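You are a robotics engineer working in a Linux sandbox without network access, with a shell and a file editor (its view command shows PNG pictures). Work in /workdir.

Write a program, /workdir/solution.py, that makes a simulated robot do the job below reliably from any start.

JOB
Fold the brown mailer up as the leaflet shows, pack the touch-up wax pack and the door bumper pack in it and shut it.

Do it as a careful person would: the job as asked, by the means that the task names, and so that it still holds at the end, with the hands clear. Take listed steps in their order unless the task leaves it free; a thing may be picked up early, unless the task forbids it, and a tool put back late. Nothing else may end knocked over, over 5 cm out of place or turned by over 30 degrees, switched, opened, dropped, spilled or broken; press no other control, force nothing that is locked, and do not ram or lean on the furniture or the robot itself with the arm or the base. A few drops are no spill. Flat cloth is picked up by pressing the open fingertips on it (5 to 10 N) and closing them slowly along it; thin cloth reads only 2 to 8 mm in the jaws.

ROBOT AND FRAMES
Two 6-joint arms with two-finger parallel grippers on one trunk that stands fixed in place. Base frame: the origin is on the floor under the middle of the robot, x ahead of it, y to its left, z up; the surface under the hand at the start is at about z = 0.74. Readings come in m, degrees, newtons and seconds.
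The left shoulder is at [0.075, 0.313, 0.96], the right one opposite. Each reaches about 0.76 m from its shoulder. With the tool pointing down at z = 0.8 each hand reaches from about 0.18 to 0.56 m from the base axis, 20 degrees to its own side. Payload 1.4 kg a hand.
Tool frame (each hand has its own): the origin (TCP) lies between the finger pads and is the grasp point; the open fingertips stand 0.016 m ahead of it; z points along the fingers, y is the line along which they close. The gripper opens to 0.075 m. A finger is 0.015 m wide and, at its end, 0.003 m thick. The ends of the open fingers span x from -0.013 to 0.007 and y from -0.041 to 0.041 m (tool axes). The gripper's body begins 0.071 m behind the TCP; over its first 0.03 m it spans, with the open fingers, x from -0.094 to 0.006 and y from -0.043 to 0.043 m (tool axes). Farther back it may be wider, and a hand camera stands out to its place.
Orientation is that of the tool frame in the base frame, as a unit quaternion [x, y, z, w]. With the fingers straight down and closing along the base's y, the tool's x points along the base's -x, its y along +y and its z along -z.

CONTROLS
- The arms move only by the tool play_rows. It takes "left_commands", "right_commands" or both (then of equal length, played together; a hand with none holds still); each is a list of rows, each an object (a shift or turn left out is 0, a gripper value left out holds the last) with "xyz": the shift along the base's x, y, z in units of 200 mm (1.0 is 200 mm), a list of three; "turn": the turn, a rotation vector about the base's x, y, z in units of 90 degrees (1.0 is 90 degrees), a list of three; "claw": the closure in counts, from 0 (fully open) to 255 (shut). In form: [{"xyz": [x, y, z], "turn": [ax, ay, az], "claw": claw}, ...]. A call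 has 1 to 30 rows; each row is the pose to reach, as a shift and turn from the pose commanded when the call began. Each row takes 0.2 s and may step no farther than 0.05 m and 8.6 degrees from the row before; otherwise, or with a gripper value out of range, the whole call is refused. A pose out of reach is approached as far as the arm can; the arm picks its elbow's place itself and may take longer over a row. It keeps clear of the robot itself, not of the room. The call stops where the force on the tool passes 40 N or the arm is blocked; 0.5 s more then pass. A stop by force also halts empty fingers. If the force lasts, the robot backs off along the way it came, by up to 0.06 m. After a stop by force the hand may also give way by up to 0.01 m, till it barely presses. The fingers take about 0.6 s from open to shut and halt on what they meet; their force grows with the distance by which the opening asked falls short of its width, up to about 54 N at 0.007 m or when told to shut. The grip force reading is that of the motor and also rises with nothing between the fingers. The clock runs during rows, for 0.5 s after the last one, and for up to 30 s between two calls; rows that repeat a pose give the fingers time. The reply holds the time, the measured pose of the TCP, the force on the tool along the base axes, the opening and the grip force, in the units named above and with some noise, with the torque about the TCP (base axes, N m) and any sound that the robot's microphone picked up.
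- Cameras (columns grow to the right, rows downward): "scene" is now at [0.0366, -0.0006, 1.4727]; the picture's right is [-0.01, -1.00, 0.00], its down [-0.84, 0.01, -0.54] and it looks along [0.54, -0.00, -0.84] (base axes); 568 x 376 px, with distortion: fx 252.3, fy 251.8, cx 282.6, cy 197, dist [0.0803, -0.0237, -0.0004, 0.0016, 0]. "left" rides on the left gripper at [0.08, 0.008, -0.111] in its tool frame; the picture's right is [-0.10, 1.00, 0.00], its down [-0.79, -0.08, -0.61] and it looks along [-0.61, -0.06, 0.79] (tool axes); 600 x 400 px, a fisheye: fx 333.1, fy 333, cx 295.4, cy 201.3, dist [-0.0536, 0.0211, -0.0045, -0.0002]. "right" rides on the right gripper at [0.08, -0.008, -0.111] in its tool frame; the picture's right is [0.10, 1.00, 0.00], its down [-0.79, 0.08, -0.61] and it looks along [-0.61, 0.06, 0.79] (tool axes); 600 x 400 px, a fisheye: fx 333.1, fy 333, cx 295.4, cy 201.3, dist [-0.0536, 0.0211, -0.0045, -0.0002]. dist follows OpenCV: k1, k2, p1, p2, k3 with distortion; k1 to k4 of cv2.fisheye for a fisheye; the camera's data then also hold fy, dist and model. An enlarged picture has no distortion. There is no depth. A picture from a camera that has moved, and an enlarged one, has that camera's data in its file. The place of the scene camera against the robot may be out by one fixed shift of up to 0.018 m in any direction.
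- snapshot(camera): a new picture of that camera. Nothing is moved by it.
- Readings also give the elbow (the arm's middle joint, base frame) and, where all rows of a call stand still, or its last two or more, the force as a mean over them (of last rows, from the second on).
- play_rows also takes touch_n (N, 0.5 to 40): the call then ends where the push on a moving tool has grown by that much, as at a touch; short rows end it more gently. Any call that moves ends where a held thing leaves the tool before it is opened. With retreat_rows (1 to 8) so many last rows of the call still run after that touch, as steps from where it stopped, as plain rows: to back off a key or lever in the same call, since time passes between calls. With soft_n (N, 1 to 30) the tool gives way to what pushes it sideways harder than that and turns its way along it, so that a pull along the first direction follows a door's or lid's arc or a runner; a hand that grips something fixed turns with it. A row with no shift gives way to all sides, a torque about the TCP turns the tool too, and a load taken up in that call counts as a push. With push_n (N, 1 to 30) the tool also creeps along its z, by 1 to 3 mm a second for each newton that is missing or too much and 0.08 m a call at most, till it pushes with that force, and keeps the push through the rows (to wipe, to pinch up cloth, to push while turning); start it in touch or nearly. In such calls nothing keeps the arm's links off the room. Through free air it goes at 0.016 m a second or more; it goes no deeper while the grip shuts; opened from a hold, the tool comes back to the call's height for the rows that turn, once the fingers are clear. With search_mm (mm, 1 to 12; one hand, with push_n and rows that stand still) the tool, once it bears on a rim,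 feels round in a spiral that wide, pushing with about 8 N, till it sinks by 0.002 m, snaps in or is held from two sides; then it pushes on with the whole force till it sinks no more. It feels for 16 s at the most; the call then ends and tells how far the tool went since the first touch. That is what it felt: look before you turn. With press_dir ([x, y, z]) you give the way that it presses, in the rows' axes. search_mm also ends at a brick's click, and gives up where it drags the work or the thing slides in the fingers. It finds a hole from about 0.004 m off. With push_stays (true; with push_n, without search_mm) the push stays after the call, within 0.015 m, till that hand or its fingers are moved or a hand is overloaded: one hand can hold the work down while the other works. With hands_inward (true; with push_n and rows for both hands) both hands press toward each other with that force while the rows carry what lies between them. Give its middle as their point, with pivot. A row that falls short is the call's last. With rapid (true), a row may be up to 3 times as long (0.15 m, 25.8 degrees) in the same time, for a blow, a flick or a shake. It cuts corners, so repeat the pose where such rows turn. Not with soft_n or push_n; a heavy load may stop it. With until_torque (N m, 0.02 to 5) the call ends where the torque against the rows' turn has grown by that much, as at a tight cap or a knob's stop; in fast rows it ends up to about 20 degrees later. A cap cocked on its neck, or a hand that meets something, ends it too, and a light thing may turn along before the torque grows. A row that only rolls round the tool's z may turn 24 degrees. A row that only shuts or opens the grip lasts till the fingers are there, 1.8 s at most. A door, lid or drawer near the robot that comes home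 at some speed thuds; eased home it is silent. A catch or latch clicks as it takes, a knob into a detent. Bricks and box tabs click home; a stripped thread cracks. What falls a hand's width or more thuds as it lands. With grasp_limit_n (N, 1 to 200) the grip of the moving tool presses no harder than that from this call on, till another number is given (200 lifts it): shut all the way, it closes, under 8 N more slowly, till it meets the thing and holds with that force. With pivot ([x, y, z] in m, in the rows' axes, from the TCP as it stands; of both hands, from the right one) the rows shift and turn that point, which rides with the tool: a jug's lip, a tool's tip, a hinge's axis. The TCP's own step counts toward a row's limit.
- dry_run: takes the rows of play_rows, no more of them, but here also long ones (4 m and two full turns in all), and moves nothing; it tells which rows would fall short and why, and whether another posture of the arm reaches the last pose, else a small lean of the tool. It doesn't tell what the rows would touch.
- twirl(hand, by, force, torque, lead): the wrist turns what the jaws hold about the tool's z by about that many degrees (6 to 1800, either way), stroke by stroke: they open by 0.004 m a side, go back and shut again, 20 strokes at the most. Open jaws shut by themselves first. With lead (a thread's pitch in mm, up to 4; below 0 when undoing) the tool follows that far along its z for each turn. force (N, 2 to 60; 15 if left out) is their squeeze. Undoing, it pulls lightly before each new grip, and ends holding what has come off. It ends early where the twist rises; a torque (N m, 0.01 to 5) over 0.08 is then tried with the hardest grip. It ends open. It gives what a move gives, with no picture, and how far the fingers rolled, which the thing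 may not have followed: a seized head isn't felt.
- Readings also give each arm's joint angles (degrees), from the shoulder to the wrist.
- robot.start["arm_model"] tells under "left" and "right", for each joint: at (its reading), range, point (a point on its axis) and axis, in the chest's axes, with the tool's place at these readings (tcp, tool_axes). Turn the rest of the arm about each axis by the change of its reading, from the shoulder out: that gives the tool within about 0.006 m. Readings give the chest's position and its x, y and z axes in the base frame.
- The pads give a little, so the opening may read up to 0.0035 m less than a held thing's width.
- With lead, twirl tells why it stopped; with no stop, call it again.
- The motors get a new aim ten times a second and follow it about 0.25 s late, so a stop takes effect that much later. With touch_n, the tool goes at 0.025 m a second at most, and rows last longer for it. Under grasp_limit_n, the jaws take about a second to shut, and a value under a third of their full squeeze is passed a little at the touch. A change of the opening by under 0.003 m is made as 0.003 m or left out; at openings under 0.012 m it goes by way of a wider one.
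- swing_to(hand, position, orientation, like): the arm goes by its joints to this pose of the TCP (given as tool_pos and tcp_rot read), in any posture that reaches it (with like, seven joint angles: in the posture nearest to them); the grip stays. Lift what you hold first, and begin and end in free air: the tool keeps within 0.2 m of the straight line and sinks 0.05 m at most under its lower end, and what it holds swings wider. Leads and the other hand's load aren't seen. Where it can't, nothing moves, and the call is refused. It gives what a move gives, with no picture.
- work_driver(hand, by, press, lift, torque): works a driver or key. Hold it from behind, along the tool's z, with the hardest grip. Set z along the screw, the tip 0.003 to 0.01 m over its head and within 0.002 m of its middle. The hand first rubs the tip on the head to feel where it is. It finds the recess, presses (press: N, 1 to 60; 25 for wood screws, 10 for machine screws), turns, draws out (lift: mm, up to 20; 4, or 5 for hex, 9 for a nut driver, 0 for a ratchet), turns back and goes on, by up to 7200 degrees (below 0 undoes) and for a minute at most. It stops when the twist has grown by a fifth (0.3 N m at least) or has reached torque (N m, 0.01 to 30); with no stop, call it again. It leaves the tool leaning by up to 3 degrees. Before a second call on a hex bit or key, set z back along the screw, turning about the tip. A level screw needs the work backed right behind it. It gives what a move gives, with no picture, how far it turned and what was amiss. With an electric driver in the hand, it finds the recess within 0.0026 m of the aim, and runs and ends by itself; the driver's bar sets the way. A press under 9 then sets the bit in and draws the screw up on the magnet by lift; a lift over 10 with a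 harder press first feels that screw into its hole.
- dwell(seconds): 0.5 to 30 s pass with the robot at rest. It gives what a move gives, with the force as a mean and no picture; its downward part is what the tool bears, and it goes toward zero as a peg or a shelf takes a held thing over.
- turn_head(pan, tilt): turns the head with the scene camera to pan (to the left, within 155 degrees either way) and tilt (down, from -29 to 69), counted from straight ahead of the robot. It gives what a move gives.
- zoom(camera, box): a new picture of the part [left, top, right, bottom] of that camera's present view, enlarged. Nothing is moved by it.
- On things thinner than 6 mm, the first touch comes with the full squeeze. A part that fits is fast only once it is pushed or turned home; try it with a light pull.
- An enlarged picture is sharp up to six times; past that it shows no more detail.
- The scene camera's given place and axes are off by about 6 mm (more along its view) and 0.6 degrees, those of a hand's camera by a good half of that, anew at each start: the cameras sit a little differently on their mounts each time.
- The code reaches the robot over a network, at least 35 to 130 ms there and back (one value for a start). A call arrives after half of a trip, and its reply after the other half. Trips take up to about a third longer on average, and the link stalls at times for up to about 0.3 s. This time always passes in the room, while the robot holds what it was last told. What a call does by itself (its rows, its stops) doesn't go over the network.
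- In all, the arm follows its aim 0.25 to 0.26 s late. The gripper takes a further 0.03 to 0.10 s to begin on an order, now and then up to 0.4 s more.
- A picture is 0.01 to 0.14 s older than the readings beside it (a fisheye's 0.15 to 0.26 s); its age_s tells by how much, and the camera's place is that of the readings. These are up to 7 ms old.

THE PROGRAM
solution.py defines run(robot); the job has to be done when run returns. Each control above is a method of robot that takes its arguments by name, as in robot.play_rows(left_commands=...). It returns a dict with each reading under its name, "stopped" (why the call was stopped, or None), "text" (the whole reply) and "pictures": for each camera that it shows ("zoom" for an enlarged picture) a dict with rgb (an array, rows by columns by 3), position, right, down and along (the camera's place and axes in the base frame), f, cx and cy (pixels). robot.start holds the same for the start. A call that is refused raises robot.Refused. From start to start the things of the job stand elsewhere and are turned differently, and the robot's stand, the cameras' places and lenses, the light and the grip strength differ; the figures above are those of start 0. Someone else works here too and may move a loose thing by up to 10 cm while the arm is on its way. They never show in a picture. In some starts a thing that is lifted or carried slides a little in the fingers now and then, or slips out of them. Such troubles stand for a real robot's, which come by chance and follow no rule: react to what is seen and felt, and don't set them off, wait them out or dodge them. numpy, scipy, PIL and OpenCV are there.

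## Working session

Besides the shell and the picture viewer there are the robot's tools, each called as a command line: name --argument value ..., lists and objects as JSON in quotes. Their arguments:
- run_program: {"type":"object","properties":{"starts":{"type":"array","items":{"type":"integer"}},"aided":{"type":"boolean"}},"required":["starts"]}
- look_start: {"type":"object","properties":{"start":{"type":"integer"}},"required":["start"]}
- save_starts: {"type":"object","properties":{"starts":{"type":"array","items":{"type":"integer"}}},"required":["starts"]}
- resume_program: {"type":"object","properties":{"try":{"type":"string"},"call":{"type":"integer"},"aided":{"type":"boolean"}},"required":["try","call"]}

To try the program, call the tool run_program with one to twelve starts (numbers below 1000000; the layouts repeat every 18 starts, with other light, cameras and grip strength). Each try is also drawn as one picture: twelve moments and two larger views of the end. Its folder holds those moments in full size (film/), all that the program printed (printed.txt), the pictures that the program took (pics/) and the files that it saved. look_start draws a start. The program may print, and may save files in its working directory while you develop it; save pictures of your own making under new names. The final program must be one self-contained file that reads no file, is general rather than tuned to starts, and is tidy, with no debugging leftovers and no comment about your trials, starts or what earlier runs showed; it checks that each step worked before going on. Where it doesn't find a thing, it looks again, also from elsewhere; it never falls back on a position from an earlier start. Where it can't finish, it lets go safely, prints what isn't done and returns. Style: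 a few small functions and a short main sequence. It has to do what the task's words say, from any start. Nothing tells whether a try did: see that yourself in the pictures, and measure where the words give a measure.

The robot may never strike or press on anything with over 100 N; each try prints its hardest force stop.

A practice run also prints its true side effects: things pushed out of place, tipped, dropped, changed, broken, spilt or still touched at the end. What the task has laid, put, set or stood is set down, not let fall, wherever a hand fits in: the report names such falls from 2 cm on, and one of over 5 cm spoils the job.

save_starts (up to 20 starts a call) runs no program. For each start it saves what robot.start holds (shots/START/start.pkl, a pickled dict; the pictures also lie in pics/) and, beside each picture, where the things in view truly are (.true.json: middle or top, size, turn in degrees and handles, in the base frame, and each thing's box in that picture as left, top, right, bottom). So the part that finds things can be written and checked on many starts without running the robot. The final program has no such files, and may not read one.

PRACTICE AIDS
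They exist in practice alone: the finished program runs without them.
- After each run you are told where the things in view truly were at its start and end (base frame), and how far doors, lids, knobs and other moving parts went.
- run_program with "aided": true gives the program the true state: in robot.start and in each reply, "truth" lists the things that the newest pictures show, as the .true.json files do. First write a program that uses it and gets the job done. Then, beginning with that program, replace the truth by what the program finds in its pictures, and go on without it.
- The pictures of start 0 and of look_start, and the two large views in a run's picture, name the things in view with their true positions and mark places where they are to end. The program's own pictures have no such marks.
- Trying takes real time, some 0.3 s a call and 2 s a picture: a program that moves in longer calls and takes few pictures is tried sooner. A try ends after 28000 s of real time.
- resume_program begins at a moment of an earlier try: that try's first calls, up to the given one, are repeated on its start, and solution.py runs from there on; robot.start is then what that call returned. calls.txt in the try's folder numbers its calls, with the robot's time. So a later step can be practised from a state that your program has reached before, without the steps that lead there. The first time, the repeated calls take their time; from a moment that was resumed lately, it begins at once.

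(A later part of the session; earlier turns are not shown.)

run_program --starts '[68,59,74,75,76,77,78,79,80,81,82,83]'

```text
start 68: the program ran to its end; ended at 1058 s after 465 calls; force stops 0; side effects: none; picture: runs/128_start68/film.png
truly, at the start (base frame, m): brown mailer middle [0.293, 0.115, 0.741], turned -106.0 degrees; touch-up wax pack middle [0.396, 0.398, 0.749], turned -94.0 degrees; brown mailer inside top [0.297, 0.114, 0.743], turned -106.0 degrees; door bumper pack middle [0.469, -0.27, 0.749], turned -34.0 degrees; brown mailer left inner wall middle [0.347, 0.302, 0.741], turned to 0.0 degrees (shut 90.0, open 0.0); brown mailer left wall top middle [0.337, 0.269, 0.741], turned to 0.0 degrees (shut 90.0, open 0.0); brown mailer left outer wall middle [0.328, 0.235, 0.741], turned to -0.0 degrees (shut 90.0, open 0.0); brown mailer left front ear middle [0.242, 0.25, 0.741], turned to -0.0 degrees (shut 90.0, open 0.0); brown mailer left back ear middle [0.408, 0.202, 0.741], turned to 0.0 degrees (shut 90.0, open 0.0); brown mailer left lid wing middle [0.49, 0.168, 0.741], turned to 0.0 degrees (shut 90.0, open 0.0); brown mailer front wall middle [0.209, 0.14, 0.741], turned to 0.0 degrees (shut 90.0, open 0.0); brown mailer back wall middle [0.378, 0.091, 0.741], turned to -0.0 degrees (shut 90.0, open 0.0); brown mailer lid middle [0.461, 0.067, 0.741], turned to -0.0 degrees (shut 90.0, open 0.0); brown mailer right outer wall middle [0.258, -0.005, 0.741], turned to -0.0 degrees (shut 90.0, open 0.0); brown mailer right front ear middle [0.178, 0.029, 0.741], turned to -0.0 degrees (shut 90.0, open 0.0); brown mailer right back ear middle [0.344, -0.019, 0.741], turned to 0.0 degrees (shut 90.0, open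 0.0)
truly, at the end (base frame, m): touch-up wax pack middle [0.371, 0.02, 0.752], turned 101.0 degrees; brown mailer left wall top middle [0.34, 0.101, 0.805], turned to 89.6 degrees (shut 90.0, open 0.0); brown mailer left outer wall middle [0.339, 0.104, 0.773], turned to 89.6 degrees (shut 90.0, open 0.0); brown mailer left inner wall middle [0.341, 0.097, 0.774], turned to 89.7 degrees (shut 90.0, open 0.0); brown mailer left lid wing middle [0.343, 0.093, 0.779], turned to 89.6 degrees (shut 90.0, open 0.0); brown mailer right wall top middle [0.378, -0.075, 0.804], turned to 90.6 degrees (shut 90.0, open 0.0); brown mailer right outer wall middle [0.379, -0.078, 0.773], turned to 89.6 degrees (shut 90.0, open 0.0); brown mailer right inner wall middle [0.377, -0.071, 0.773], turned to 88.7 degrees (shut 90.0, open 0.0); brown mailer right lid wing middle [0.378, -0.067, 0.779], turned to 89.0 degrees (shut 90.0, open 0.0); black bar pull middle [0.481, 0.8, 0.825], turned -95.0 degrees
truly, parts that move: brown mailer left inner wall turns from 90 (shut) to 0 (open) degrees: 0 at the start, 0 to 98.9 on the way, 89.7 at the end; brown mailer left wall top turns from 90 (shut) to 0 (open) degrees: 0 at the start, -0.1 to 99.5 on the way, 89.6 at the end; brown mailer left outer wall turns from 90 (shut) to 0 (open) degrees: -0 at the start, -0 to 90.4 on the way, 89.6 at the end; brown mailer left front ear turns from 90 (shut) to 0 (open) degrees: -0 at the start, -7.1 to 146.6 on the way, 89.5 at the end; brown mailer left back ear turns from 90 (shut) to 0 (open) degrees: 0 at the start, -7.9 to 144.7 on the way, 89.5 at the end; brown mailer left lid wing turns from 90 (shut) to 0 (open) degrees: 0 at the start, 0 to 151.4 on the way, 89.6 at the end;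 brown mailer front wall turns from 90 (shut) to 0 (open) degrees: 0 at the start, 0 to 138.3 on the way, 89.4 at the end; brown mailer back wall turns from 90 (shut) to 0 (open) degrees: -0 at the start, -0 to 140 on the way, 90.9 at the end
The mailer is folded, packed and shut.

start 59: the program ran to its end; ended at 1076 s after 477 calls; force stops 0; side effects: none; picture: runs/128_start59/film.png
truly, at the start (base frame, m): brown mailer middle [0.371, 0.11, 0.741], turned -70.0 degrees; touch-up wax pack middle [0.443, 0.44, 0.749], turned -108.0 degrees; brown mailer inside top [0.375, 0.111, 0.743], turned -70.0 degrees; door bumper pack middle [0.469, -0.278, 0.749], turned -66.0 degrees; brown mailer left inner wall middle [0.304, 0.292, 0.741], turned to 0.0 degrees (shut 90.0, open 0.0); black bar pull middle [0.481, 0.85, 0.825], turned -95.0 degrees; cabinet hinge carton middle [0.32, 0.93, 0.832], turned 180.0 degrees; brown mailer left wall top middle [0.316, 0.26, 0.741], turned to 0.0 degrees (shut 90.0, open 0.0); brown mailer left outer wall middle [0.328, 0.227, 0.741], turned to -0.0 degrees (shut 90.0, open 0.0); brown mailer left back ear middle [0.413, 0.248, 0.741], turned to 0.0 degrees (shut 90.0, open 0.0); brown mailer right inner wall middle [0.438, -0.072, 0.741], turned to 0.0 degrees (shut 90.0, open 0.0); brown mailer right front ear middle [0.33, -0.028, 0.741], turned to -0.0 degrees (shut 90.0, open 0.0); brown mailer left lid wing middle [0.499, 0.269, 0.741], turned to 0.0 degrees (shut 90.0, open 0.0); brown mailer right wall top middle [0.427, -0.04, 0.741], turned to 0.0 degrees (shut 90.0, open 0.0); brown mailer left front ear middle [0.25, 0.187, 0.741], turned to -0.0 degrees (shut 90.0, open 0.0)
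truly, at the end (base frame, m): touch-up wax pack middle [0.382, 0.023, 0.752], turned 102.0 degrees; brown mailer left wall top middle [0.352, 0.101, 0.804], turned to 92.3 degrees (shut 90.0, open 0.0); brown mailer left outer wall middle [0.351, 0.104, 0.773], turned to 89.6 degrees (shut 90.0, open 0.0); brown mailer left inner wall middle [0.353, 0.097, 0.773], turned to 87.1 degrees (shut 90.0, open 0.0); brown mailer left lid wing middle [0.355, 0.092, 0.779], turned to 92.9 degrees (shut 90.0, open 0.0); brown mailer right wall top middle [0.39, -0.076, 0.805], turned to 87.8 degrees (shut 90.0, open 0.0); brown mailer right outer wall middle [0.391, -0.079, 0.773], turned to 89.6 degrees (shut 90.0, open 0.0); brown mailer right inner wall middle [0.389, -0.072, 0.774], turned to 91.6 degrees (shut 90.0, open 0.0); brown mailer right lid wing middle [0.389, -0.068, 0.779], turned to 89.1 degrees (shut 90.0, open 0.0)
truly, parts that move: brown mailer left inner wall turns from 90 (shut) to 0 (open) degrees: 0 at the start, 0 to 107.2 on the way, 87.1 at the end; brown mailer left wall top turns from 90 (shut) to 0 (open) degrees: 0 at the start, -0.1 to 99.4 on the way, 92.3 at the end; brown mailer left outer wall turns from 90 (shut) to 0 (open) degrees: -0 at the start, -0.2 to 90.4 on the way, 89.6 at the end; brown mailer left back ear turns from 90 (shut) to 0 (open) degrees: 0 at the start, -8.4 to 147.7 on the way, 89.5 at the end; brown mailer right inner wall turns from 90 (shut) to 0 (open) degrees: 0 at the start, 0 to 109 on the way, 91.6 at the end; brown mailer right front ear turns from 90 (shut) to 0 (open) degrees: -0 at the start, -5.9 to 147.8 on the way, 89.5 at the end; brown mailer left lid wing turns from 90 (shut) to 0 (open) degrees: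 0 at the start, 0 to 156.8 on the way, 92.9 at the end; brown mailer right wall top turns from 90 (shut) to 0 (open) degrees: 0 at the start, -0.1 to 97.6 on the way, 87.8 at the end
The mailer is folded, packed and shut.

start 74: the program ran to its end; ended at 1115 s after 491 calls; force stops 0; side effects: none; picture: runs/128_start74/film.png
truly, at the start (base frame, m): brown mailer middle [0.396, 0.117, 0.741], turned -86.0 degrees; touch-up wax pack middle [0.554, 0.34, 0.749], turned -168.0 degrees; brown mailer inside top [0.4, 0.117, 0.743], turned -86.0 degrees; door bumper pack middle [0.527, -0.211, 0.749], turned 29.0 degrees; brown mailer left inner wall middle [0.383, 0.31, 0.741], turned to 0.0 degrees (shut 90.0, open 0.0); brown mailer left wall top middle [0.385, 0.276, 0.741], turned to 0.0 degrees (shut 90.0, open 0.0); brown mailer left front ear middle [0.302, 0.226, 0.741], turned to -0.0 degrees (shut 90.0, open 0.0); brown mailer left outer wall middle [0.388, 0.241, 0.741], turned to -0.0 degrees (shut 90.0, open 0.0); cabinet hinge carton middle [0.42, 0.93, 0.832], turned 180.0 degrees; black bar pull middle [0.581, 0.85, 0.825], turned -95.0 degrees; brown mailer left back ear middle [0.475, 0.237, 0.741], turned to 0.0 degrees (shut 90.0, open 0.0); brown mailer right inner wall middle [0.408, -0.077, 0.741], turned to 0.0 degrees (shut 90.0, open 0.0)
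truly, at the end (base frame, m): brown mailer middle [0.366, -0.003, 0.741], turned -79.0 degrees; touch-up wax pack middle [0.378, 0.005, 0.752], turned 101.0 degrees; brown mailer inside top [0.37, -0.003, 0.743], turned -79.0 degrees; brown mailer left wall top middle [0.349, 0.085, 0.805], turned to 80.1 degrees (shut 90.0, open 0.0); brown mailer left outer wall middle [0.349, 0.088, 0.773], turned to 89.6 degrees (shut 90.0, open 0.0); brown mailer left inner wall middle [0.35, 0.081, 0.775], turned to 99.1 degrees (shut 90.0, open 0.0); brown mailer left lid wing middle [0.352, 0.077, 0.779], turned to 89.9 degrees (shut 90.0, open 0.0); brown mailer right wall top middle [0.383, -0.092, 0.805], turned to 90.3 degrees (shut 90.0, open 0.0); brown mailer right outer wall middle [0.384, -0.095, 0.773], turned to 89.6 degrees (shut 90.0, open 0.0); brown mailer right inner wall middle [0.382, -0.088, 0.773], turned to 89.0 degrees (shut 90.0, open 0.0); brown mailer right lid wing middle [0.383, -0.084, 0.779], turned to 89.0 degrees (shut 90.0, open 0.0); brown mailer right back ear middle [0.413, -0.086, 0.771], turned to 89.5 degrees (shut 90.0, open 0.0)
truly, parts that move: brown mailer left inner wall turns from 90 (shut) to 0 (open) degrees: 0 at the start, 0 to 103.6 on the way, 99.1 at the end; brown mailer left wall top turns from 90 (shut) to 0 (open) degrees: 0 at the start, -0.1 to 98.4 on the way, 80.1 at the end; brown mailer left front ear turns from 90 (shut) to 0 (open) degrees: -0 at the start, -10.9 to 149.3 on the way, 89.5 at the end; brown mailer left outer wall turns from 90 (shut) to 0 (open) degrees: -0 at the start, -0 to 90.4 on the way, 89.6 at the end; brown mailer left back ear turns from 90 (shut) to 0 (open) degrees: 0 at the start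, -7.9 to 146.2 on the way, 89.5 at the end; brown mailer right inner wall turns from 90 (shut) to 0 (open) degrees: 0 at the start, 0 to 89 on the way, 89 at the end; brown mailer front wall turns from 90 (shut) to 0 (open) degrees: 0 at the start, 0 to 140.2 on the way, 89.4 at the end; brown mailer left lid wing turns from 90 (shut) to 0 (open) degrees: 0 at the start, 0 to 151.8 on the way, 89.9 at the end
stow_pack: the touch-up wax pack is not in the fingers
stow_pack: the door bumper pack is not in the fingers
The mailer is folded, packed and shut.

start 75: the program ran to its end; ended at 1099 s after 472 calls; force stops 0; side effects: none; picture: runs/128_start75/film.png
truly, at the start (base frame, m): brown mailer middle [0.319, -0.107, 0.741], turned -87.0 degrees; touch-up wax pack middle [0.411, 0.267, 0.749], turned -139.0 degrees; brown mailer inside top [0.323, -0.107, 0.743], turned -87.0 degrees; door bumper pack middle [0.466, -0.354, 0.749], turned -143.0 degrees; brown mailer left inner wall middle [0.31, 0.087, 0.741], turned to 0.0 degrees (shut 90.0, open 0.0); brown mailer left wall top middle [0.311, 0.053, 0.741], turned to 0.0 degrees (shut 90.0, open 0.0); brown mailer left outer wall middle [0.313, 0.018, 0.741], turned to -0.0 degrees (shut 90.0, open 0.0); brown mailer left back ear middle [0.4, 0.012, 0.741], turned to 0.0 degrees (shut 90.0, open 0.0); brown mailer left front ear middle [0.227, 0.004, 0.741], turned to -0.0 degrees (shut 90.0, open 0.0); brown mailer left lid wing middle [0.488, 0.006, 0.741], turned to 0.0 degrees (shut 90.0, open 0.0); brown mailer back wall middle [0.407, -0.103, 0.741], turned to -0.0 degrees (shut 90.0, open 0.0); brown mailer front wall middle [0.231, -0.111, 0.741], turned to 0.0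 degrees (shut 90.0, open 0.0); brown mailer right inner wall middle [0.328, -0.301, 0.741], turned to 0.0 degrees (shut 90.0, open 0.0); brown mailer lid middle [0.493, -0.099, 0.741], turned to -0.0 degrees (shut 90.0, open 0.0); brown mailer right wall top middle [0.326, -0.267, 0.741], turned to 0.0 degrees (shut 90.0, open 0.0); brown mailer right front ear middle [0.238, -0.226, 0.741], turned to -0.0 degrees (shut 90.0, open 0.0)
truly, at the end (base frame, m): brown mailer middle [0.373, -0.006, 0.741], turned -78.0 degrees; touch-up wax pack middle [0.384, 0.006, 0.752], turned 102.0 degrees; door bumper pack middle [0.39, -0.008, 0.77], turned -78.0 degrees; black bar pull middle [0.481, 0.7, 0.825], turned -95.0 degrees; brown mailer left wall top middle [0.354, 0.082, 0.805], turned to 88.9 degrees (shut 90.0, open 0.0); brown mailer left outer wall middle [0.354, 0.086, 0.773], turned to 89.6 degrees (shut 90.0, open 0.0); brown mailer left inner wall middle [0.355, 0.079, 0.774], turned to 90.5 degrees (shut 90.0, open 0.0); brown mailer left lid wing middle [0.357, 0.075, 0.779], turned to 89.6 degrees (shut 90.0, open 0.0); brown mailer right wall top middle [0.393, -0.094, 0.805], turned to 89.7 degrees (shut 90.0, open 0.0); cabinet hinge carton middle [0.32, 0.78, 0.832], turned 180.0 degrees; brown mailer right outer wall middle [0.393, -0.097, 0.773], turned to 89.6 degrees (shut 90.0, open 0.0); brown mailer right inner wall middle [0.392, -0.09, 0.774], turned to 89.6 degrees (shut 90.0, open 0.0); brown mailer right lid wing middle [0.392, -0.085, 0.779], turned to 91.1 degrees (shut 90.0, open 0.0); brown mailer right back ear middle [0.423, -0.087, 0.771], turned to 89.5 degrees (shut 90.0, open 0.0)
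truly, parts that move: brown mailer left inner wall turns from 90 (shut) to 0 (open) degrees: 0 at the start, 0 to 107 on the way, 90.5 at the end; brown mailer left wall top turns from 90 (shut) to 0 (open) degrees: 0 at the start, -0.1 to 98.8 on the way, 88.9 at the end; brown mailer left outer wall turns from 90 (shut) to 0 (open) degrees: -0 at the start, -0 to 90.4 on the way, 89.6 at the end; brown mailer left back ear turns from 90 (shut) to 0 (open) degrees: 0 at the start, -6.8 to 147.3 on the way, 89.5 at the end; brown mailer left front ear turns from 90 (shut) to 0 (open) degrees: -0 at the start, -10.8 to 145.7 on the way, 89.5 at the end; brown mailer left lid wing turns from 90 (shut) to 0 (open) degrees: 0 at the start, 0 to 151.4 on the way, 89.6 at the end; brown mailer back wall turns from 90 (shut) to 0 (open) degrees: -0 at the start, -0 to 139.4 on the way, 90.9 at the end; brown mailer front wall turns from 90 (shut) to 0 (open) degrees: 0 at the start, 0 to 140.1 on the way, 89.4 at the end
The mailer is folded, packed and shut.

start 76: the program ran to its end; ended at 1050 s after 459 calls; force stops 0; side effects: none; picture: runs/128_start76/film.png
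truly, at the start (base frame, m): brown mailer middle [0.346, 0.018, 0.741], turned -85.0 degrees; touch-up wax pack middle [0.447, 0.283, 0.749], turned -163.0 degrees; brown mailer inside top [0.35, 0.018, 0.743], turned -85.0 degrees; door bumper pack middle [0.393, -0.366, 0.749], turned 134.0 degrees; brown mailer right outer wall middle [0.357, -0.106, 0.741], turned to -0.0 degrees (shut 90.0, open 0.0); brown mailer right front ear middle [0.27, -0.104, 0.741], turned to -0.0 degrees (shut 90.0, open 0.0); brown mailer right wall top middle [0.36, -0.141, 0.741], turned to 0.0 degrees (shut 90.0, open 0.0); brown mailer right inner wall middle [0.363, -0.175, 0.741], turned to 0.0 degrees (shut 90.0, open 0.0); brown mailer left outer wall middle [0.336, 0.143, 0.741], turned to -0.0 degrees (shut 90.0, open 0.0); brown mailer right back ear middle [0.442, -0.089, 0.741], turned to 0.0 degrees (shut 90.0, open 0.0); brown mailer front wall middle [0.259, 0.011, 0.741], turned to 0.0 degrees (shut 90.0, open 0.0); brown mailer left front ear middle [0.25, 0.125, 0.741], turned to -0.0 degrees (shut 90.0, open 0.0); brown mailer left wall top middle [0.333, 0.177, 0.741], turned to 0.0 degrees (shut 90.0, open 0.0); brown mailer left inner wall middle [0.33, 0.212, 0.741], turned to 0.0 degrees (shut 90.0, open 0.0); brown mailer left back ear middle [0.423, 0.14, 0.741], turned to 0.0 degrees (shut 90.0, open 0.0); brown mailer back wall middle [0.434, 0.026, 0.741], turned to -0.0 degrees (shut 90.0, open 0.0)
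truly, at the end (base frame, m): brown mailer middle [0.358, 0.01, 0.741], turned -78.0 degrees; touch-up wax pack middle [0.37, 0.023, 0.752], turned 102.0 degrees; brown mailer left wall top middle [0.338, 0.098, 0.805], turned to 89.7 degrees (shut 90.0, open 0.0); black bar pull middle [0.481, 0.7, 0.825], turned -95.0 degrees; brown mailer left outer wall middle [0.338, 0.102, 0.773], turned to 89.6 degrees (shut 90.0, open 0.0); cabinet hinge carton middle [0.32, 0.78, 0.832], turned 180.0 degrees; brown mailer left inner wall middle [0.339, 0.095, 0.774], turned to 89.6 degrees (shut 90.0, open 0.0); brown mailer left lid wing middle [0.341, 0.09, 0.779], turned to 90.8 degrees (shut 90.0, open 0.0); brown mailer right wall top middle [0.377, -0.078, 0.805], turned to 89.4 degrees (shut 90.0, open 0.0); brown mailer right outer wall middle [0.378, -0.081, 0.773], turned to 89.6 degrees (shut 90.0, open 0.0); brown mailer right inner wall middle [0.376, -0.074, 0.774], turned to 89.9 degrees (shut 90.0, open 0.0); brown mailer right lid wing middle [0.377, -0.07, 0.779], turned to 89.1 degrees (shut 90.0, open 0.0); brown mailer right back ear middle [0.407, -0.071, 0.771], turned to 89.5 degrees (shut 90.0, open 0.0)
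truly, parts that move: brown mailer right outer wall turns from 90 (shut) to 0 (open) degrees: -0 at the start, -0.2 to 96.5 on the way, 89.6 at the end; brown mailer right front ear turns from 90 (shut) to 0 (open) degrees: -0 at the start, -9.6 to 148.9 on the way, 89.5 at the end; brown mailer right wall top turns from 90 (shut) to 0 (open) degrees: 0 at the start, -0.1 to 96.6 on the way, 89.4 at the end; brown mailer right inner wall turns from 90 (shut) to 0 (open) degrees: 0 at the start, 0 to 110.8 on the way, 89.9 at the end; brown mailer left outer wall turns from 90 (shut) to 0 (open) degrees: -0 at the start, -0 to 90.4 on the way, 89.6 at the end; brown mailer right back ear turns from 90 (shut) to 0 (open) degrees: 0 at the start, -7.5 to 146.3 on the way, 89.5 at the end; brown mailer front wall turns from 90 (shut) to 0 (open) degrees: 0 at the start, 0 to 139.6 on the way, 89.3 at the end; brown mailer left front ear turns from 90 (shut) to 0 (open) degrees: -0 at the start, -9.6 to 146.5 on the way, 89.5 at the end
clear_pack: the touch-up wax pack is not in the fingers
The mailer is folded, packed and shut.

start 77: the program ran to its end; ended at 1145 s after 548 calls; force stops 1, the hardest at 74 N; side effects: none; picture: runs/128_start77/film.png
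truly, at the start (base frame, m): brown mailer middle [0.371, 0.11, 0.741], turned -70.0 degrees; touch-up wax pack middle [0.443, 0.44, 0.749], turned -108.0 degrees; brown mailer inside top [0.375, 0.111, 0.743], turned -70.0 degrees; door bumper pack middle [0.469, -0.278, 0.749], turned -66.0 degrees; brown mailer left front ear middle [0.25, 0.187, 0.741], turned to -0.0 degrees (shut 90.0, open 0.0); brown mailer left outer wall middle [0.328, 0.227, 0.741], turned to -0.0 degrees (shut 90.0, open 0.0); brown mailer left wall top middle [0.316, 0.26, 0.741], turned to 0.0 degrees (shut 90.0, open 0.0); brown mailer front wall middle [0.289, 0.079, 0.741], turned to 0.0 degrees (shut 90.0, open 0.0); brown mailer left inner wall middle [0.304, 0.292, 0.741], turned to 0.0 degrees (shut 90.0, open 0.0); brown mailer left back ear middle [0.413, 0.248, 0.741], turned to 0.0 degrees (shut 90.0, open 0.0); brown mailer back wall middle [0.454, 0.14, 0.741], turned to -0.0 degrees (shut 90.0, open 0.0); brown mailer right front ear middle [0.33, -0.028, 0.741], turned to -0.0 degrees (shut 90.0, open 0.0); brown mailer right outer wall middle [0.414, -0.008, 0.741], turned to -0.0 degrees (shut 90.0, open 0.0); brown mailer left lid wing middle [0.499, 0.269, 0.741], turned to 0.0 degrees (shut 90.0, open 0.0); brown mailer lid middle [0.535, 0.17, 0.741], turned to -0.0 degrees (shut 90.0, open 0.0); brown mailer right back ear middle [0.492, 0.032, 0.741], turned to 0.0 degrees (shut 90.0, open 0.0)
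truly, at the end (base frame, m): brown mailer middle [0.413, 0.085, 0.741], turned -73.0 degrees; touch-up wax pack middle [0.437, 0.093, 0.752], turned 110.0 degrees; brown mailer inside top [0.417, 0.086, 0.743], turned -73.0 degrees; door bumper pack middle [0.407, 0.068, 0.769], turned 109.0 degrees; brown mailer left lid wing middle [0.435, 0.202, 0.86], turned to 0.1 degrees (shut 90.0, open 0.0); brown mailer left wall top middle [0.387, 0.171, 0.804], turned to 92.8 degrees (shut 90.0, open 0.0); brown mailer left outer wall middle [0.386, 0.174, 0.773], turned to 89.6 degrees (shut 90.0, open 0.0); brown mailer left inner wall middle [0.388, 0.167, 0.773], turned to 86.6 degrees (shut 90.0, open 0.0); brown mailer tuck flap middle [0.464, 0.101, 0.942], turned to -0.7 degrees (shut 90.0, open 0.0); brown mailer lid middle [0.466, 0.101, 0.859], turned to 2.3 degrees (shut 90.0, open 0.0); brown mailer front wall middle [0.359, 0.068, 0.773], turned to 89.7 degrees (shut 90.0, open 0.0); brown mailer back wall middle [0.468, 0.102, 0.773], turned to 89.4 degrees (shut 90.0, open 0.0)
truly, parts that move: brown mailer left front ear turns from 90 (shut) to 0 (open) degrees: -0 at the start, -11.6 to 148.6 on the way, 89.5 at the end; brown mailer left outer wall turns from 90 (shut) to 0 (open) degrees: -0 at the start, -0.4 to 90.4 on the way, 89.6 at the end; brown mailer left wall top turns from 90 (shut) to 0 (open) degrees: 0 at the start, -0.1 to 99.4 on the way, 92.8 at the end; brown mailer front wall turns from 90 (shut) to 0 (open) degrees: 0 at the start, 0 to 140.5 on the way, 89.7 at the end; brown mailer left inner wall turns from 90 (shut) to 0 (open) degrees: 0 at the start, 0 to 109.3 on the way, 86.6 at the end; brown mailer left back ear turns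 from 90 (shut) to 0 (open) degrees: 0 at the start, -4.9 to 146.1 on the way, 89.5 at the end; brown mailer back wall turns from 90 (shut) to 0 (open) degrees: -0 at the start, -0 to 138 on the way, 89.4 at the end; brown mailer right front ear turns from 90 (shut) to 0 (open) degrees: -0 at the start, -11.6 to 148.3 on the way, 89.5 at the end
stow_pack: a finger came down on the touch-up wax pack
stow_pack: the door bumper pack can't be made out
stow_pack: the door bumper pack can't be made out
stow_pack: the door bumper pack can't be made out
stow_pack: the door bumper pack can't be made out
The job is not done: the door bumper pack is not in the box.

start 78: the program ran to its end; ended at 1084 s after 471 calls; force stops 0; side effects: none; picture: runs/128_start78/film.png
truly, at the start (base frame, m): brown mailer middle [0.307, -0.071, 0.741], turned -114.0 degrees; touch-up wax pack middle [0.434, 0.258, 0.749], turned -87.0 degrees; brown mailer inside top [0.311, -0.073, 0.743], turned -114.0 degrees; door bumper pack middle [0.446, -0.473, 0.749], turned -2.0 degrees; brown mailer left front ear middle [0.276, 0.069, 0.741], turned to -0.0 degrees (shut 90.0, open 0.0); brown mailer right back ear middle [0.339, -0.212, 0.741], turned to 0.0 degrees (shut 90.0, open 0.0); brown mailer right outer wall middle [0.256, -0.185, 0.741], turned to -0.0 degrees (shut 90.0, open 0.0); brown mailer left outer wall middle [0.359, 0.042, 0.741], turned to -0.0 degrees (shut 90.0, open 0.0); brown mailer right wall top middle [0.241, -0.217, 0.741], turned to 0.0 degrees (shut 90.0, open 0.0); brown mailer right lid wing middle [0.423, -0.24, 0.741], turned to 0.0 degrees (shut 90.0, open 0.0); brown mailer front wall middle [0.228, -0.035, 0.741],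 turned to 0.0 degrees (shut 90.0, open 0.0); brown mailer left wall top middle [0.374, 0.074, 0.741], turned to 0.0 degrees (shut 90.0, open 0.0); brown mailer right inner wall middle [0.227, -0.248, 0.741], turned to 0.0 degrees (shut 90.0, open 0.0); brown mailer back wall middle [0.388, -0.108, 0.741], turned to -0.0 degrees (shut 90.0, open 0.0); brown mailer left inner wall middle [0.388, 0.105, 0.741], turned to 0.0 degrees (shut 90.0, open 0.0); brown mailer lid middle [0.466, -0.144, 0.741], turned to -0.0 degrees (shut 90.0, open 0.0)
truly, at the end (base frame, m): brown mailer middle [0.371, 0.009, 0.741], turned -77.0 degrees; touch-up wax pack middle [0.383, 0.016, 0.752], turned -77.0 degrees; black bar pull middle [0.481, 0.65, 0.825], turned -95.0 degrees; cabinet hinge carton middle [0.32, 0.73, 0.832], turned 180.0 degrees; brown mailer left wall top middle [0.351, 0.097, 0.805], turned to 82.1 degrees (shut 90.0, open 0.0); brown mailer left outer wall middle [0.35, 0.1, 0.773], turned to 89.6 degrees (shut 90.0, open 0.0); brown mailer left inner wall middle [0.352, 0.093, 0.774], turned to 97.2 degrees (shut 90.0, open 0.0); brown mailer left lid wing middle [0.354, 0.089, 0.779], turned to 89.1 degrees (shut 90.0, open 0.0); brown mailer right wall top middle [0.392, -0.079, 0.804], turned to 91.2 degrees (shut 90.0, open 0.0); brown mailer right outer wall middle [0.393, -0.082, 0.773], turned to 89.6 degrees (shut 90.0, open 0.0); brown mailer right inner wall middle [0.391, -0.075, 0.773], turned to 88.1 degrees (shut 90.0, open 0.0); brown mailer right lid wing middle [0.391, -0.07, 0.779], turned to 90.6 degrees (shut 90.0, open 0.0); brown mailer right back ear middle [0.422, -0.072, 0.771], turned to 89.5 degrees (shut 90.0, open 0.0); brown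 mailer lid middle [0.372, 0.009, 0.802], turned to 91.5 degrees (shut 90.0, open 0.0)
truly, parts that move: brown mailer left front ear turns from 90 (shut) to 0 (open) degrees: -0 at the start, -8.6 to 148.4 on the way, 89.5 at the end; brown mailer right back ear turns from 90 (shut) to 0 (open) degrees: 0 at the start, -4.8 to 144 on the way, 89.5 at the end; brown mailer right outer wall turns from 90 (shut) to 0 (open) degrees: -0 at the start, -0.4 to 96.8 on the way, 89.6 at the end; brown mailer left outer wall turns from 90 (shut) to 0 (open) degrees: -0 at the start, -0.2 to 90.4 on the way, 89.6 at the end; brown mailer right wall top turns from 90 (shut) to 0 (open) degrees: 0 at the start, -0.1 to 99.3 on the way, 91.2 at the end; brown mailer right lid wing turns from 90 (shut) to 0 (open) degrees: 0 at the start, -0.2 to 153.1 on the way, 90.6 at the end; brown mailer front wall turns from 90 (shut) to 0 (open) degrees: 0 at the start, 0 to 139.1 on the way, 89.4 at the end; brown mailer left wall top turns from 90 (shut) to 0 (open) degrees: 0 at the start, -0.1 to 99.4 on the way, 82.1 at the end
stow_pack: the door bumper pack is not in the fingers
The mailer is folded, packed and shut.

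start 79: the program ran to its end; ended at 1058 s after 469 calls; force stops 0; side effects: none; picture: runs/128_start79/film.png
truly, at the start (base frame, m): brown mailer middle [0.441, 0.05, 0.741], turned -98.0 degrees; touch-up wax pack middle [0.524, 0.394, 0.749], turned 113.0 degrees; brown mailer inside top [0.445, 0.049, 0.743], turned -98.0 degrees; door bumper pack middle [0.547, -0.296, 0.749], turned -129.0 degrees; brown mailer right inner wall middle [0.414, -0.143, 0.741], turned to 0.0 degrees (shut 90.0, open 0.0); brown mailer left inner wall middle [0.467, 0.242, 0.741], turned to 0.0 degrees (shut 90.0, open 0.0); brown mailer left front ear middle [0.37, 0.175, 0.741], turned to -0.0 degrees (shut 90.0, open 0.0); brown mailer left wall top middle [0.462, 0.208, 0.741], turned to 0.0 degrees (shut 90.0, open 0.0); brown mailer right wall top middle [0.419, -0.109, 0.741], turned to 0.0 degrees (shut 90.0, open 0.0)
truly, at the end (base frame, m): touch-up wax pack middle [0.365, 0.018, 0.752], turned 103.0 degrees; door bumper pack middle [0.368, 0.003, 0.77], turned -77.0 degrees; brown mailer left wall top middle [0.333, 0.097, 0.805], turned to 79.5 degrees (shut 90.0, open 0.0); brown mailer left outer wall middle [0.332, 0.1, 0.773], turned to 89.7 degrees (shut 90.0, open 0.0); brown mailer left inner wall middle [0.334, 0.094, 0.775], turned to 99.8 degrees (shut 90.0, open 0.0); brown mailer left lid wing middle [0.336, 0.089, 0.779], turned to 90.4 degrees (shut 90.0, open 0.0); brown mailer right wall top middle [0.373, -0.079, 0.805], turned to 81.2 degrees (shut 90.0, open 0.0); brown mailer right front ear middle [0.342, -0.086, 0.772], turned to 89.5 degrees (shut 90.0, open 0.0); brown mailer right outer wall middle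 [0.374, -0.082, 0.773], turned to 89.6 degrees (shut 90.0, open 0.0); brown mailer right inner wall middle [0.372, -0.075, 0.775], turned to 98.0 degrees (shut 90.0, open 0.0); brown mailer right lid wing middle [0.373, -0.071, 0.779], turned to 89.1 degrees (shut 90.0, open 0.0)
truly, parts that move: brown mailer right inner wall turns from 90 (shut) to 0 (open) degrees: 0 at the start, 0 to 106.5 on the way, 98 at the end; brown mailer left inner wall turns from 90 (shut) to 0 (open) degrees: 0 at the start, 0 to 103.9 on the way, 99.8 at the end; brown mailer left front ear turns from 90 (shut) to 0 (open) degrees: -0 at the start, -11.7 to 146.5 on the way, 89.5 at the end; brown mailer left wall top turns from 90 (shut) to 0 (open) degrees: 0 at the start, -0.1 to 99.4 on the way, 79.5 at the end; brown mailer right wall top turns from 90 (shut) to 0 (open) degrees: 0 at the start, -0.1 to 89.2 on the way, 81.2 at the end; brown mailer left outer wall turns from 90 (shut) to 0 (open) degrees: -0 at the start, -0.3 to 90.4 on the way, 89.7 at the end; brown mailer front wall turns from 90 (shut) to 0 (open) degrees: 0 at the start, 0 to 140.5 on the way, 89.4 at the end; brown mailer right front ear turns from 90 (shut) to 0 (open) degrees: -0 at the start, -11.7 to 149.6 on the way, 89.5 at the end
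The mailer is folded, packed and shut.

start 80: the program ran to its end; ended at 1252 s after 527 calls; force stops 1, the hardest at 40 N; side effects: none; picture: runs/128_start80/film.png
truly, at the start (base frame, m): brown mailer middle [0.453, -0.1, 0.741], turned -120.0 degrees; touch-up wax pack middle [0.571, 0.252, 0.749], turned -66.0 degrees; brown mailer inside top [0.457, -0.102, 0.743], turned -120.0 degrees; door bumper pack middle [0.568, -0.398, 0.749], turned -104.0 degrees; brown mailer right inner wall middle [0.357, -0.268, 0.741], turned to 0.0 degrees (shut 90.0, open 0.0); brown mailer right wall top middle [0.374, -0.239, 0.741], turned to 0.0 degrees (shut 90.0, open 0.0); brown mailer right back ear middle [0.471, -0.243, 0.741], turned to 0.0 degrees (shut 90.0, open 0.0); brown mailer right outer wall middle [0.391, -0.208, 0.741], turned to -0.0 degrees (shut 90.0, open 0.0); cabinet hinge carton middle [0.47, 0.78, 0.832], turned 180.0 degrees; brown mailer right lid wing middle [0.553, -0.278, 0.741], turned to 0.0 degrees (shut 90.0, open 0.0)
truly, at the end (base frame, m): brown mailer middle [0.364, 0.008, 0.741], turned -76.0 degrees; touch-up wax pack middle [0.376, 0.018, 0.752], turned -76.0 degrees; brown mailer inside top [0.368, 0.009, 0.743], turned -76.0 degrees; brown mailer left wall top middle [0.342, 0.095, 0.805], turned to 89.1 degrees (shut 90.0, open 0.0); brown mailer left outer wall middle [0.341, 0.099, 0.773], turned to 89.6 degrees (shut 90.0, open 0.0); brown mailer left inner wall middle [0.343, 0.092, 0.774], turned to 90.2 degrees (shut 90.0, open 0.0); brown mailer left lid wing middle [0.346, 0.087, 0.779], turned to 91.6 degrees (shut 90.0, open 0.0); brown mailer right wall top middle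 [0.387, -0.079, 0.805], turned to 81.9 degrees (shut 90.0, open 0.0); brown mailer right outer wall middle [0.388, -0.083, 0.773], turned to 89.6 degrees (shut 90.0, open 0.0); brown mailer right inner wall middle [0.386, -0.076, 0.774], turned to 97.4 degrees (shut 90.0, open 0.0); brown mailer right lid wing middle [0.386, -0.071, 0.779], turned to 89.7 degrees (shut 90.0, open 0.0); brown mailer right back ear middle [0.417, -0.072, 0.771], turned to 89.5 degrees (shut 90.0, open 0.0); cabinet hinge carton middle [0.47, 0.78, 0.832], turned 180.0 degrees
truly, parts that move: brown mailer right inner wall turns from 90 (shut) to 0 (open) degrees: 0 at the start, 0 to 104.4 on the way, 97.4 at the end; brown mailer right wall top turns from 90 (shut) to 0 (open) degrees: 0 at the start, -0.1 to 92.5 on the way, 81.9 at the end; brown mailer right back ear turns from 90 (shut) to 0 (open) degrees: 0 at the start, -8.5 to 146 on the way, 89.5 at the end; brown mailer right outer wall turns from 90 (shut) to 0 (open) degrees: -0 at the start, -0.2 to 94.5 on the way, 89.6 at the end; brown mailer right lid wing turns from 90 (shut) to 0 (open) degrees: 0 at the start, -0.8 to 151.7 on the way, 89.7 at the end; brown mailer right front ear turns from 90 (shut) to 0 (open) degrees: -0 at the start, -12.4 to 147.2 on the way, 89.5 at the end; brown mailer back wall turns from 90 (shut) to 0 (open) degrees: -0 at the start, -0 to 140.3 on the way, 90.9 at the end; brown mailer front wall turns from 90 (shut) to 0 (open) degrees: 0 at the start, 0 to 140.9 on the way, 89.4 at the end
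The mailer is folded, packed and shut.

start 81: the program ran to its end; ended at 1053 s after 458 calls; force stops 0; side effects: none; picture: runs/128_start81/film.png
truly, at the start (base frame, m): brown mailer middle [0.27, 0.034, 0.741], turned -112.0 degrees; touch-up wax pack middle [0.375, 0.379, 0.749], turned -15.0 degrees; brown mailer inside top [0.274, 0.033, 0.743], turned -112.0 degrees; door bumper pack middle [0.352, -0.286, 0.749], turned 44.0 degrees; brown mailer left wall top middle [0.331, 0.182, 0.741], turned to 0.0 degrees (shut 90.0, open 0.0); brown mailer left inner wall middle [0.344, 0.214, 0.741], turned to 0.0 degrees (shut 90.0, open 0.0); brown mailer right back ear middle [0.307, -0.105, 0.741], turned to 0.0 degrees (shut 90.0, open 0.0); brown mailer left outer wall middle [0.318, 0.15, 0.741], turned to -0.0 degrees (shut 90.0, open 0.0); brown mailer back wall middle [0.352, 0.001, 0.741], turned to -0.0 degrees (shut 90.0, open 0.0); brown mailer right lid wing middle [0.392, -0.13, 0.741], turned to 0.0 degrees (shut 90.0, open 0.0); brown mailer left back ear middle [0.394, 0.108, 0.741], turned to 0.0 degrees (shut 90.0, open 0.0); brown mailer right outer wall middle [0.223, -0.082, 0.741], turned to -0.0 degrees (shut 90.0, open 0.0); brown mailer right wall top middle [0.21, -0.114, 0.741], turned to 0.0 degrees (shut 90.0, open 0.0); brown mailer left front ear middle [0.234, 0.173, 0.741], turned to -0.0 degrees (shut 90.0, open 0.0); brown mailer lid middle [0.432, -0.032, 0.741], turned to -0.0 degrees (shut 90.0, open 0.0); brown mailer right inner wall middle [0.197, -0.146, 0.741], turned to 0.0 degrees (shut 90.0, open 0.0)
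truly, at the end (base frame, m): brown mailer middle [0.373, -0.007, 0.741], turned -81.0 degrees; touch-up wax pack middle [0.384, 0.001, 0.752], turned -81.0 degrees; door bumper pack middle [0.389, -0.011, 0.77], turned 99.0 degrees; brown mailer left wall top middle [0.359, 0.082, 0.804], turned to 92.9 degrees (shut 90.0, open 0.0); brown mailer left outer wall middle [0.358, 0.085, 0.773], turned to 89.6 degrees (shut 90.0, open 0.0); brown mailer left inner wall middle [0.359, 0.078, 0.773], turned to 86.4 degrees (shut 90.0, open 0.0); brown mailer left lid wing middle [0.361, 0.074, 0.779], turned to 89.0 degrees (shut 90.0, open 0.0); brown mailer right wall top middle [0.388, -0.096, 0.804], turned to 90.7 degrees (shut 90.0, open 0.0); brown mailer right outer wall middle [0.389, -0.099, 0.773], turned to 89.6 degrees (shut 90.0, open 0.0); brown mailer right inner wall middle [0.388, -0.092, 0.773], turned to 88.6 degrees (shut 90.0, open 0.0); brown mailer right lid wing middle [0.388, -0.087, 0.779], turned to 91.3 degrees (shut 90.0, open 0.0); brown mailer right back ear middle [0.419, -0.091, 0.771], turned to 89.5 degrees (shut 90.0, open 0.0)
truly, parts that move: brown mailer left wall top turns from 90 (shut) to 0 (open) degrees: 0 at the start, -0.1 to 99.4 on the way, 92.9 at the end; brown mailer left inner wall turns from 90 (shut) to 0 (open) degrees: 0 at the start, 0 to 86.4 on the way, 86.4 at the end; brown mailer right back ear turns from 90 (shut) to 0 (open) degrees: 0 at the start, -5 to 144.3 on the way, 89.5 at the end; brown mailer left outer wall turns from 90 (shut) to 0 (open) degrees: -0 at the start, -0 to 90.4 on the way, 89.6 at the end; brown mailer back wall turns from 90 (shut) to 0 (open) degrees: -0 at the start, -0 to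 138.1 on the way, 90.9 at the end; brown mailer right lid wing turns from 90 (shut) to 0 (open) degrees: 0 at the start, 0 to 154.3 on the way, 91.3 at the end; brown mailer left back ear turns from 90 (shut) to 0 (open) degrees: 0 at the start, -5 to 147.7 on the way, 89.5 at the end; brown mailer right outer wall turns from 90 (shut) to 0 (open) degrees: -0 at the start, -1.2 to 94 on the way, 89.6 at the end
The mailer is folded, packed and shut.

start 82: the program ran to its end; ended at 1073 s after 470 calls; force stops 0; side effects: none; picture: runs/128_start82/film.png
truly, at the start (base frame, m): brown mailer middle [0.417, 0.057, 0.741], turned -63.0 degrees; touch-up wax pack middle [0.502, 0.408, 0.749], turned -34.0 degrees; brown mailer inside top [0.42, 0.059, 0.743], turned -63.0 degrees; door bumper pack middle [0.56, -0.247, 0.749], turned -110.0 degrees; cabinet hinge carton middle [0.42, 0.88, 0.832], turned 180.0 degrees; black bar pull middle [0.581, 0.8, 0.825], turned -95.0 degrees; brown mailer left inner wall middle [0.327, 0.229, 0.741], turned to 0.0 degrees (shut 90.0, open 0.0); brown mailer left wall top middle [0.343, 0.199, 0.741], turned to 0.0 degrees (shut 90.0, open 0.0); brown mailer right front ear middle [0.393, -0.085, 0.741], turned to -0.0 degrees (shut 90.0, open 0.0); brown mailer left back ear middle [0.441, 0.199, 0.741], turned to 0.0 degrees (shut 90.0, open 0.0)
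truly, at the end (base frame, m): brown mailer middle [0.359, 0.005, 0.741], turned -76.0 degrees; touch-up wax pack middle [0.369, 0.015, 0.752], turned -76.0 degrees; door bumper pack middle [0.374, 0.001, 0.77], turned -77.0 degrees; brown mailer left wall top middle [0.337, 0.093, 0.804], turned to 91.9 degrees (shut 90.0, open 0.0); brown mailer left outer wall middle [0.336, 0.096, 0.773], turned to 89.6 degrees (shut 90.0, open 0.0); brown mailer right wall top middle [0.38, -0.083, 0.805], turned to 86.8 degrees (shut 90.0, open 0.0); brown mailer right front ear middle [0.349, -0.09, 0.772], turned to 89.5 degrees (shut 90.0, open 0.0); brown mailer left inner wall middle [0.338, 0.089, 0.773], turned to 87.5 degrees (shut 90.0, open 0.0); brown mailer left lid wing middle [0.34, 0.084, 0.779], turned to 91.9 degrees (shut 90.0, open 0.0); brown mailer right outer wall middle [0.381, -0.086, 0.773], turned to 89.6 degrees (shut 90.0, open 0.0); brown mailer right inner wall middle [0.379, -0.079, 0.774], turned to 92.5 degrees (shut 90.0, open 0.0); brown mailer right lid wing middle [0.379, -0.075, 0.779], turned to 89.1 degrees (shut 90.0, open 0.0); brown mailer right back ear middle [0.41, -0.075, 0.771], turned to 89.5 degrees (shut 90.0, open 0.0)
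truly, parts that move: brown mailer left inner wall turns from 90 (shut) to 0 (open) degrees: 0 at the start, 0 to 110.3 on the way, 87.5 at the end; brown mailer left wall top turns from 90 (shut) to 0 (open) degrees: 0 at the start, -0.1 to 99.1 on the way, 91.9 at the end; brown mailer right front ear turns from 90 (shut) to 0 (open) degrees: -0 at the start, -11.8 to 147.2 on the way, 89.5 at the end; brown mailer left back ear turns from 90 (shut) to 0 (open) degrees: 0 at the start, -7.7 to 146.2 on the way, 89.5 at the end; brown mailer left outer wall turns from 90 (shut) to 0 (open) degrees: -0 at the start, -0.2 to 90.4 on the way, 89.6 at the end; brown mailer left front ear turns from 90 (shut) to 0 (open) degrees: -0 at the start, -11.8 to 147.7 on the way, 89.5 at the end; brown mailer left lid wing turns from 90 (shut) to 0 (open) degrees: 0 at the start, 0 to 155.1 on the way, 91.9 at the end; brown mailer right inner wall turns from 90 (shut) to 0 (open) degrees: 0 at the start, 0 to 107.8 on the way, 92.5 at the end
The mailer is folded, packed and shut.

start 83: the program ran to its end; ended at 1077 s after 465 calls; force stops 0; side effects: none; picture: runs/128_start83/film.png
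truly, at the start (base frame, m): brown mailer middle [0.404, -0.057, 0.741], turned -54.0 degrees; touch-up wax pack middle [0.473, 0.249, 0.749], turned 162.0 degrees; brown mailer inside top [0.407, -0.055, 0.743], turned -54.0 degrees; door bumper pack middle [0.513, -0.408, 0.749], turned 157.0 degrees; black bar pull middle [0.531, 0.65, 0.825], turned -95.0 degrees; cabinet hinge carton middle [0.37, 0.73, 0.832], turned 180.0 degrees; brown mailer right front ear middle [0.402, -0.201, 0.741], turned to -0.0 degrees (shut 90.0, open 0.0); brown mailer left lid wing middle [0.482, 0.131, 0.741], turned to 0.0 degrees (shut 90.0, open 0.0); brown mailer left inner wall middle [0.289, 0.099, 0.741], turned to 0.0 degrees (shut 90.0, open 0.0)
truly, at the end (base frame, m): brown mailer middle [0.37, 0.018, 0.741], turned -76.0 degrees; touch-up wax pack middle [0.379, 0.028, 0.752], turned 103.0 degrees; door bumper pack middle [0.385, 0.012, 0.77], turned -76.0 degrees; cabinet hinge carton middle [0.37, 0.73, 0.832], turned 180.0 degrees; black bar pull middle [0.531, 0.65, 0.825], turned -95.0 degrees; brown mailer left wall top middle [0.348, 0.105, 0.805], turned to 81.0 degrees (shut 90.0, open 0.0); brown mailer left outer wall middle [0.348, 0.109, 0.773], turned to 89.6 degrees (shut 90.0, open 0.0); brown mailer left inner wall middle [0.349, 0.102, 0.775], turned to 98.3 degrees (shut 90.0, open 0.0); brown mailer right wall top middle [0.392, -0.07, 0.804], turned to 91.5 degrees (shut 90.0, open 0.0); brown mailer left lid wing middle [0.352, 0.097, 0.779], turned to 92.9 degrees (shut 90.0, open 0.0); brown mailer right outer wall middle [0.393, -0.073, 0.773], turned to 89.6 degrees (shut 90.0, open 0.0); brown mailer right inner wall middle [0.391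, -0.066, 0.773], turned to 87.9 degrees (shut 90.0, open 0.0); brown mailer right lid wing middle [0.391, -0.061, 0.779], turned to 91.2 degrees (shut 90.0, open 0.0); brown mailer right back ear middle [0.422, -0.062, 0.771], turned to 89.5 degrees (shut 90.0, open 0.0)
truly, parts that move: brown mailer right front ear turns from 90 (shut) to 0 (open) degrees: -0 at the start, -9.5 to 145.6 on the way, 89.5 at the end; brown mailer left lid wing turns from 90 (shut) to 0 (open) degrees: 0 at the start, 0 to 156.9 on the way, 92.9 at the end; brown mailer left inner wall turns from 90 (shut) to 0 (open) degrees: 0 at the start, 0 to 99.7 on the way, 98.3 at the end; brown mailer front wall turns from 90 (shut) to 0 (open) degrees: 0 at the start, 0 to 139.5 on the way, 89.4 at the end; brown mailer right inner wall turns from 90 (shut) to 0 (open) degrees: 0 at the start, 0 to 87.9 on the way, 87.9 at the end; brown mailer right wall top turns from 90 (shut) to 0 (open) degrees: 0 at the start, -0.1 to 99.4 on the way, 91.5 at the end; brown mailer right outer wall turns from 90 (shut) to 0 (open) degrees: -0 at the start, -0.5 to 96.4 on the way, 89.6 at the end; brown mailer left wall top turns from 90 (shut) to 0 (open) degrees: 0 at the start, -0.1 to 99.4 on the way, 81 at the end
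The mailer is folded, packed and shut.
```

```bash
cd /workdir; cat runs/128_start77/printed.txt; sed -n '335,470p' runs/128_start77/calls.txt | awk '{printf "%s:%s:%s ", $1,$2,substr($4,1,4)} NF>4{print $0}' | cut -c1-3000; ls runs/128_start77/pics | grep png | tail -62 | tr '\n' ' '; grep -v -E "s (play_rows|zoom|snapshot)$" runs/128_start80/calls.txt
```

```text
stow_pack: a finger came down on the touch-up wax pack
stow_pack: the door bumper pack can't be made out
stow_pack: the door bumper pack can't be made out
stow_pack: the door bumper pack can't be made out
stow_pack: the door bumper pack can't be made out
The job is not done: the door bumper pack is not in the box.
335:772.6:play 336:774.2:play 337:775.8:play 338:777.5:play 339:779.1:play 340:780.5:play 341:789.2:dwel 342:791.5:play 343:793.3:play 344:796.7:play 345:800.2:play 346:800.4:zoom 347:806.0:play 348:808.0:play 349:811.3:play 350:813.9:play 351:815.8:play 352:817.8:play 353:819.5:play 354:820.9:play 355:822.2:play 356:823.5:play 357:827.0:play 358:830.4:play 359:834.0:play 360:836.4:play 361:838.3:play 362:843.5:play 363:845.0:play 364:846.4:play 365:848.8:play 366:851.0:play 367:853.0:play 368:854.9:play 369:858.1:play 370:859.0:swin 371:859.8:swin 372:860.0:zoom 373:864.4:play 374:866.5:play 375:868.3:play 376:870.7:play 377:874.0:play 378:878.2:play 379:878.4:zoom 380:878.9:zoom 381:879.0:zoom 382:882.5:play 383:882.7:snap 384:885.3:play 385:886.2:play 386:889.4:play 387:892.9:play 388:893.7:play 389:893.8:zoom 390:894.1:zoom 391:894.3:zoom 392:894.4:zoom 393:897.9:play 394:898.0:snap 395:900.7:play 396:902.1:play 397:903.8:play 398:907.6:play 399:908.7:play 400:915.3:play 401:919.0:play 402:923.2:play 403:924.7:play 404:927.8:play 405:929.8:play 406:933.9:play 407:934.0:zoom 408:934.3:zoom 409:934.4:zoom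 410:934.6:zoom 411:934.8:zoom 412:936.6:play 413:936.8:snap 414:939.4:play 415:940.9:play 416:942.5:play 417:946.1:play 418:947.2:play 419:951.4:play 420:955.1:play 421:958.7:play 422:960.2:play 423:962.8:play 424:964.9:play 425:969.0:play 426:969.1:zoom 427:969.4:zoom 428:969.6:zoom 429:969.7:zoom 430:969.9:zoom 431:970.0:zoom 432:971.5:play 433:971.6:snap 434:976.1:play 435:976.2:snap 436:977.3:play 437:977.5:snap 438:978.6:play 439:978.7:snap 440:979.8:play 441:979.9:snap 442:983.0:play 443:984.4:play 444:987.6:play 445:992.1:play 446:993.0:swin 447:993.8:play 448:993.9:zoom 449:994.2:zoom 450:998.7:play 451:1000.8:play 452:1003.8:play 453:1005.4:play 454:1008.5:play 455:1012.8:play 456:1012.9:zoom 457:1013.4:zoom 458:1013.6:zoom 459:1013.7:zoom 460:1013.9:zoom 461:1015.4:play 462:1015.5:snap 463:1020.0:play 464:1020.2:snap 465:1021.7:play 466:1021.8:snap 467:1022.9:play 468:1023.0:snap 469:1024.0:play 470:1024.2:snap 
442_zoom.png 443_zoom.png 444_zoom.png 445_zoom.png 447_left.png 461_zoom.png 462_zoom.png 463_zoom.png 464_zoom.png 465_zoom.png 467_right.png 480_zoom.png 481_zoom.png 482_zoom.png 483_zoom.png 484_zoom.png 485_zoom.png 487_left.png 490_right.png 492_right.png 494_right.png 496_right.png 503_zoom.png 504_zoom.png 511_zoom.png 512_zoom.png 513_zoom.png 514_zoom.png 515_zoom.png 517_left.png 519_right.png 521_right.png 523_right.png 525_right.png 533_zoom.png 534_zoom.png 541_zoom.png 542_zoom.png 543_zoom.png 544_zoom.png 545_zoom.png 547_left.png 549_right.png 551_right.png 553_right.png 555_right.png 566_zoom.png 567_zoom.png 574_zoom.png 575_zoom.png 576_zoom.png 577_zoom.png 578_zoom.png 580_left.png 582_right.png 584_right.png 586_right.png 588_right.png 600_zoom.png 601_zoom.png 602_zoom.png 604_zoom.png 2 2.4 s swing_to
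3 3.2 s swing_to
4 4.3 s turn_head
93 156.9 s dwell
102 192.4 s dwell
121 241.3 s dwell
140 299.6 s dwell
170 371.5 s dwell
189 415.2 s dwell
202 442.5 s dwell
221 485.1 s dwell
234 512.2 s dwell
250 552.9 s dwell
258 574.2 s dwell
290 654.1 s swing_to
291 654.9 s swing_to
303 683.5 s dwell
311 704.9 s dwell
336 766.9 s swing_to
337 767.7 s swing_to
427 966.9 s dwell
447 1013.2 s dwell
467 1075.1 s dwell
487 1127.5 s dwell
499 1165.8 s dwell
511 1204.2 s dwell
523 1242.1 s dwell
```

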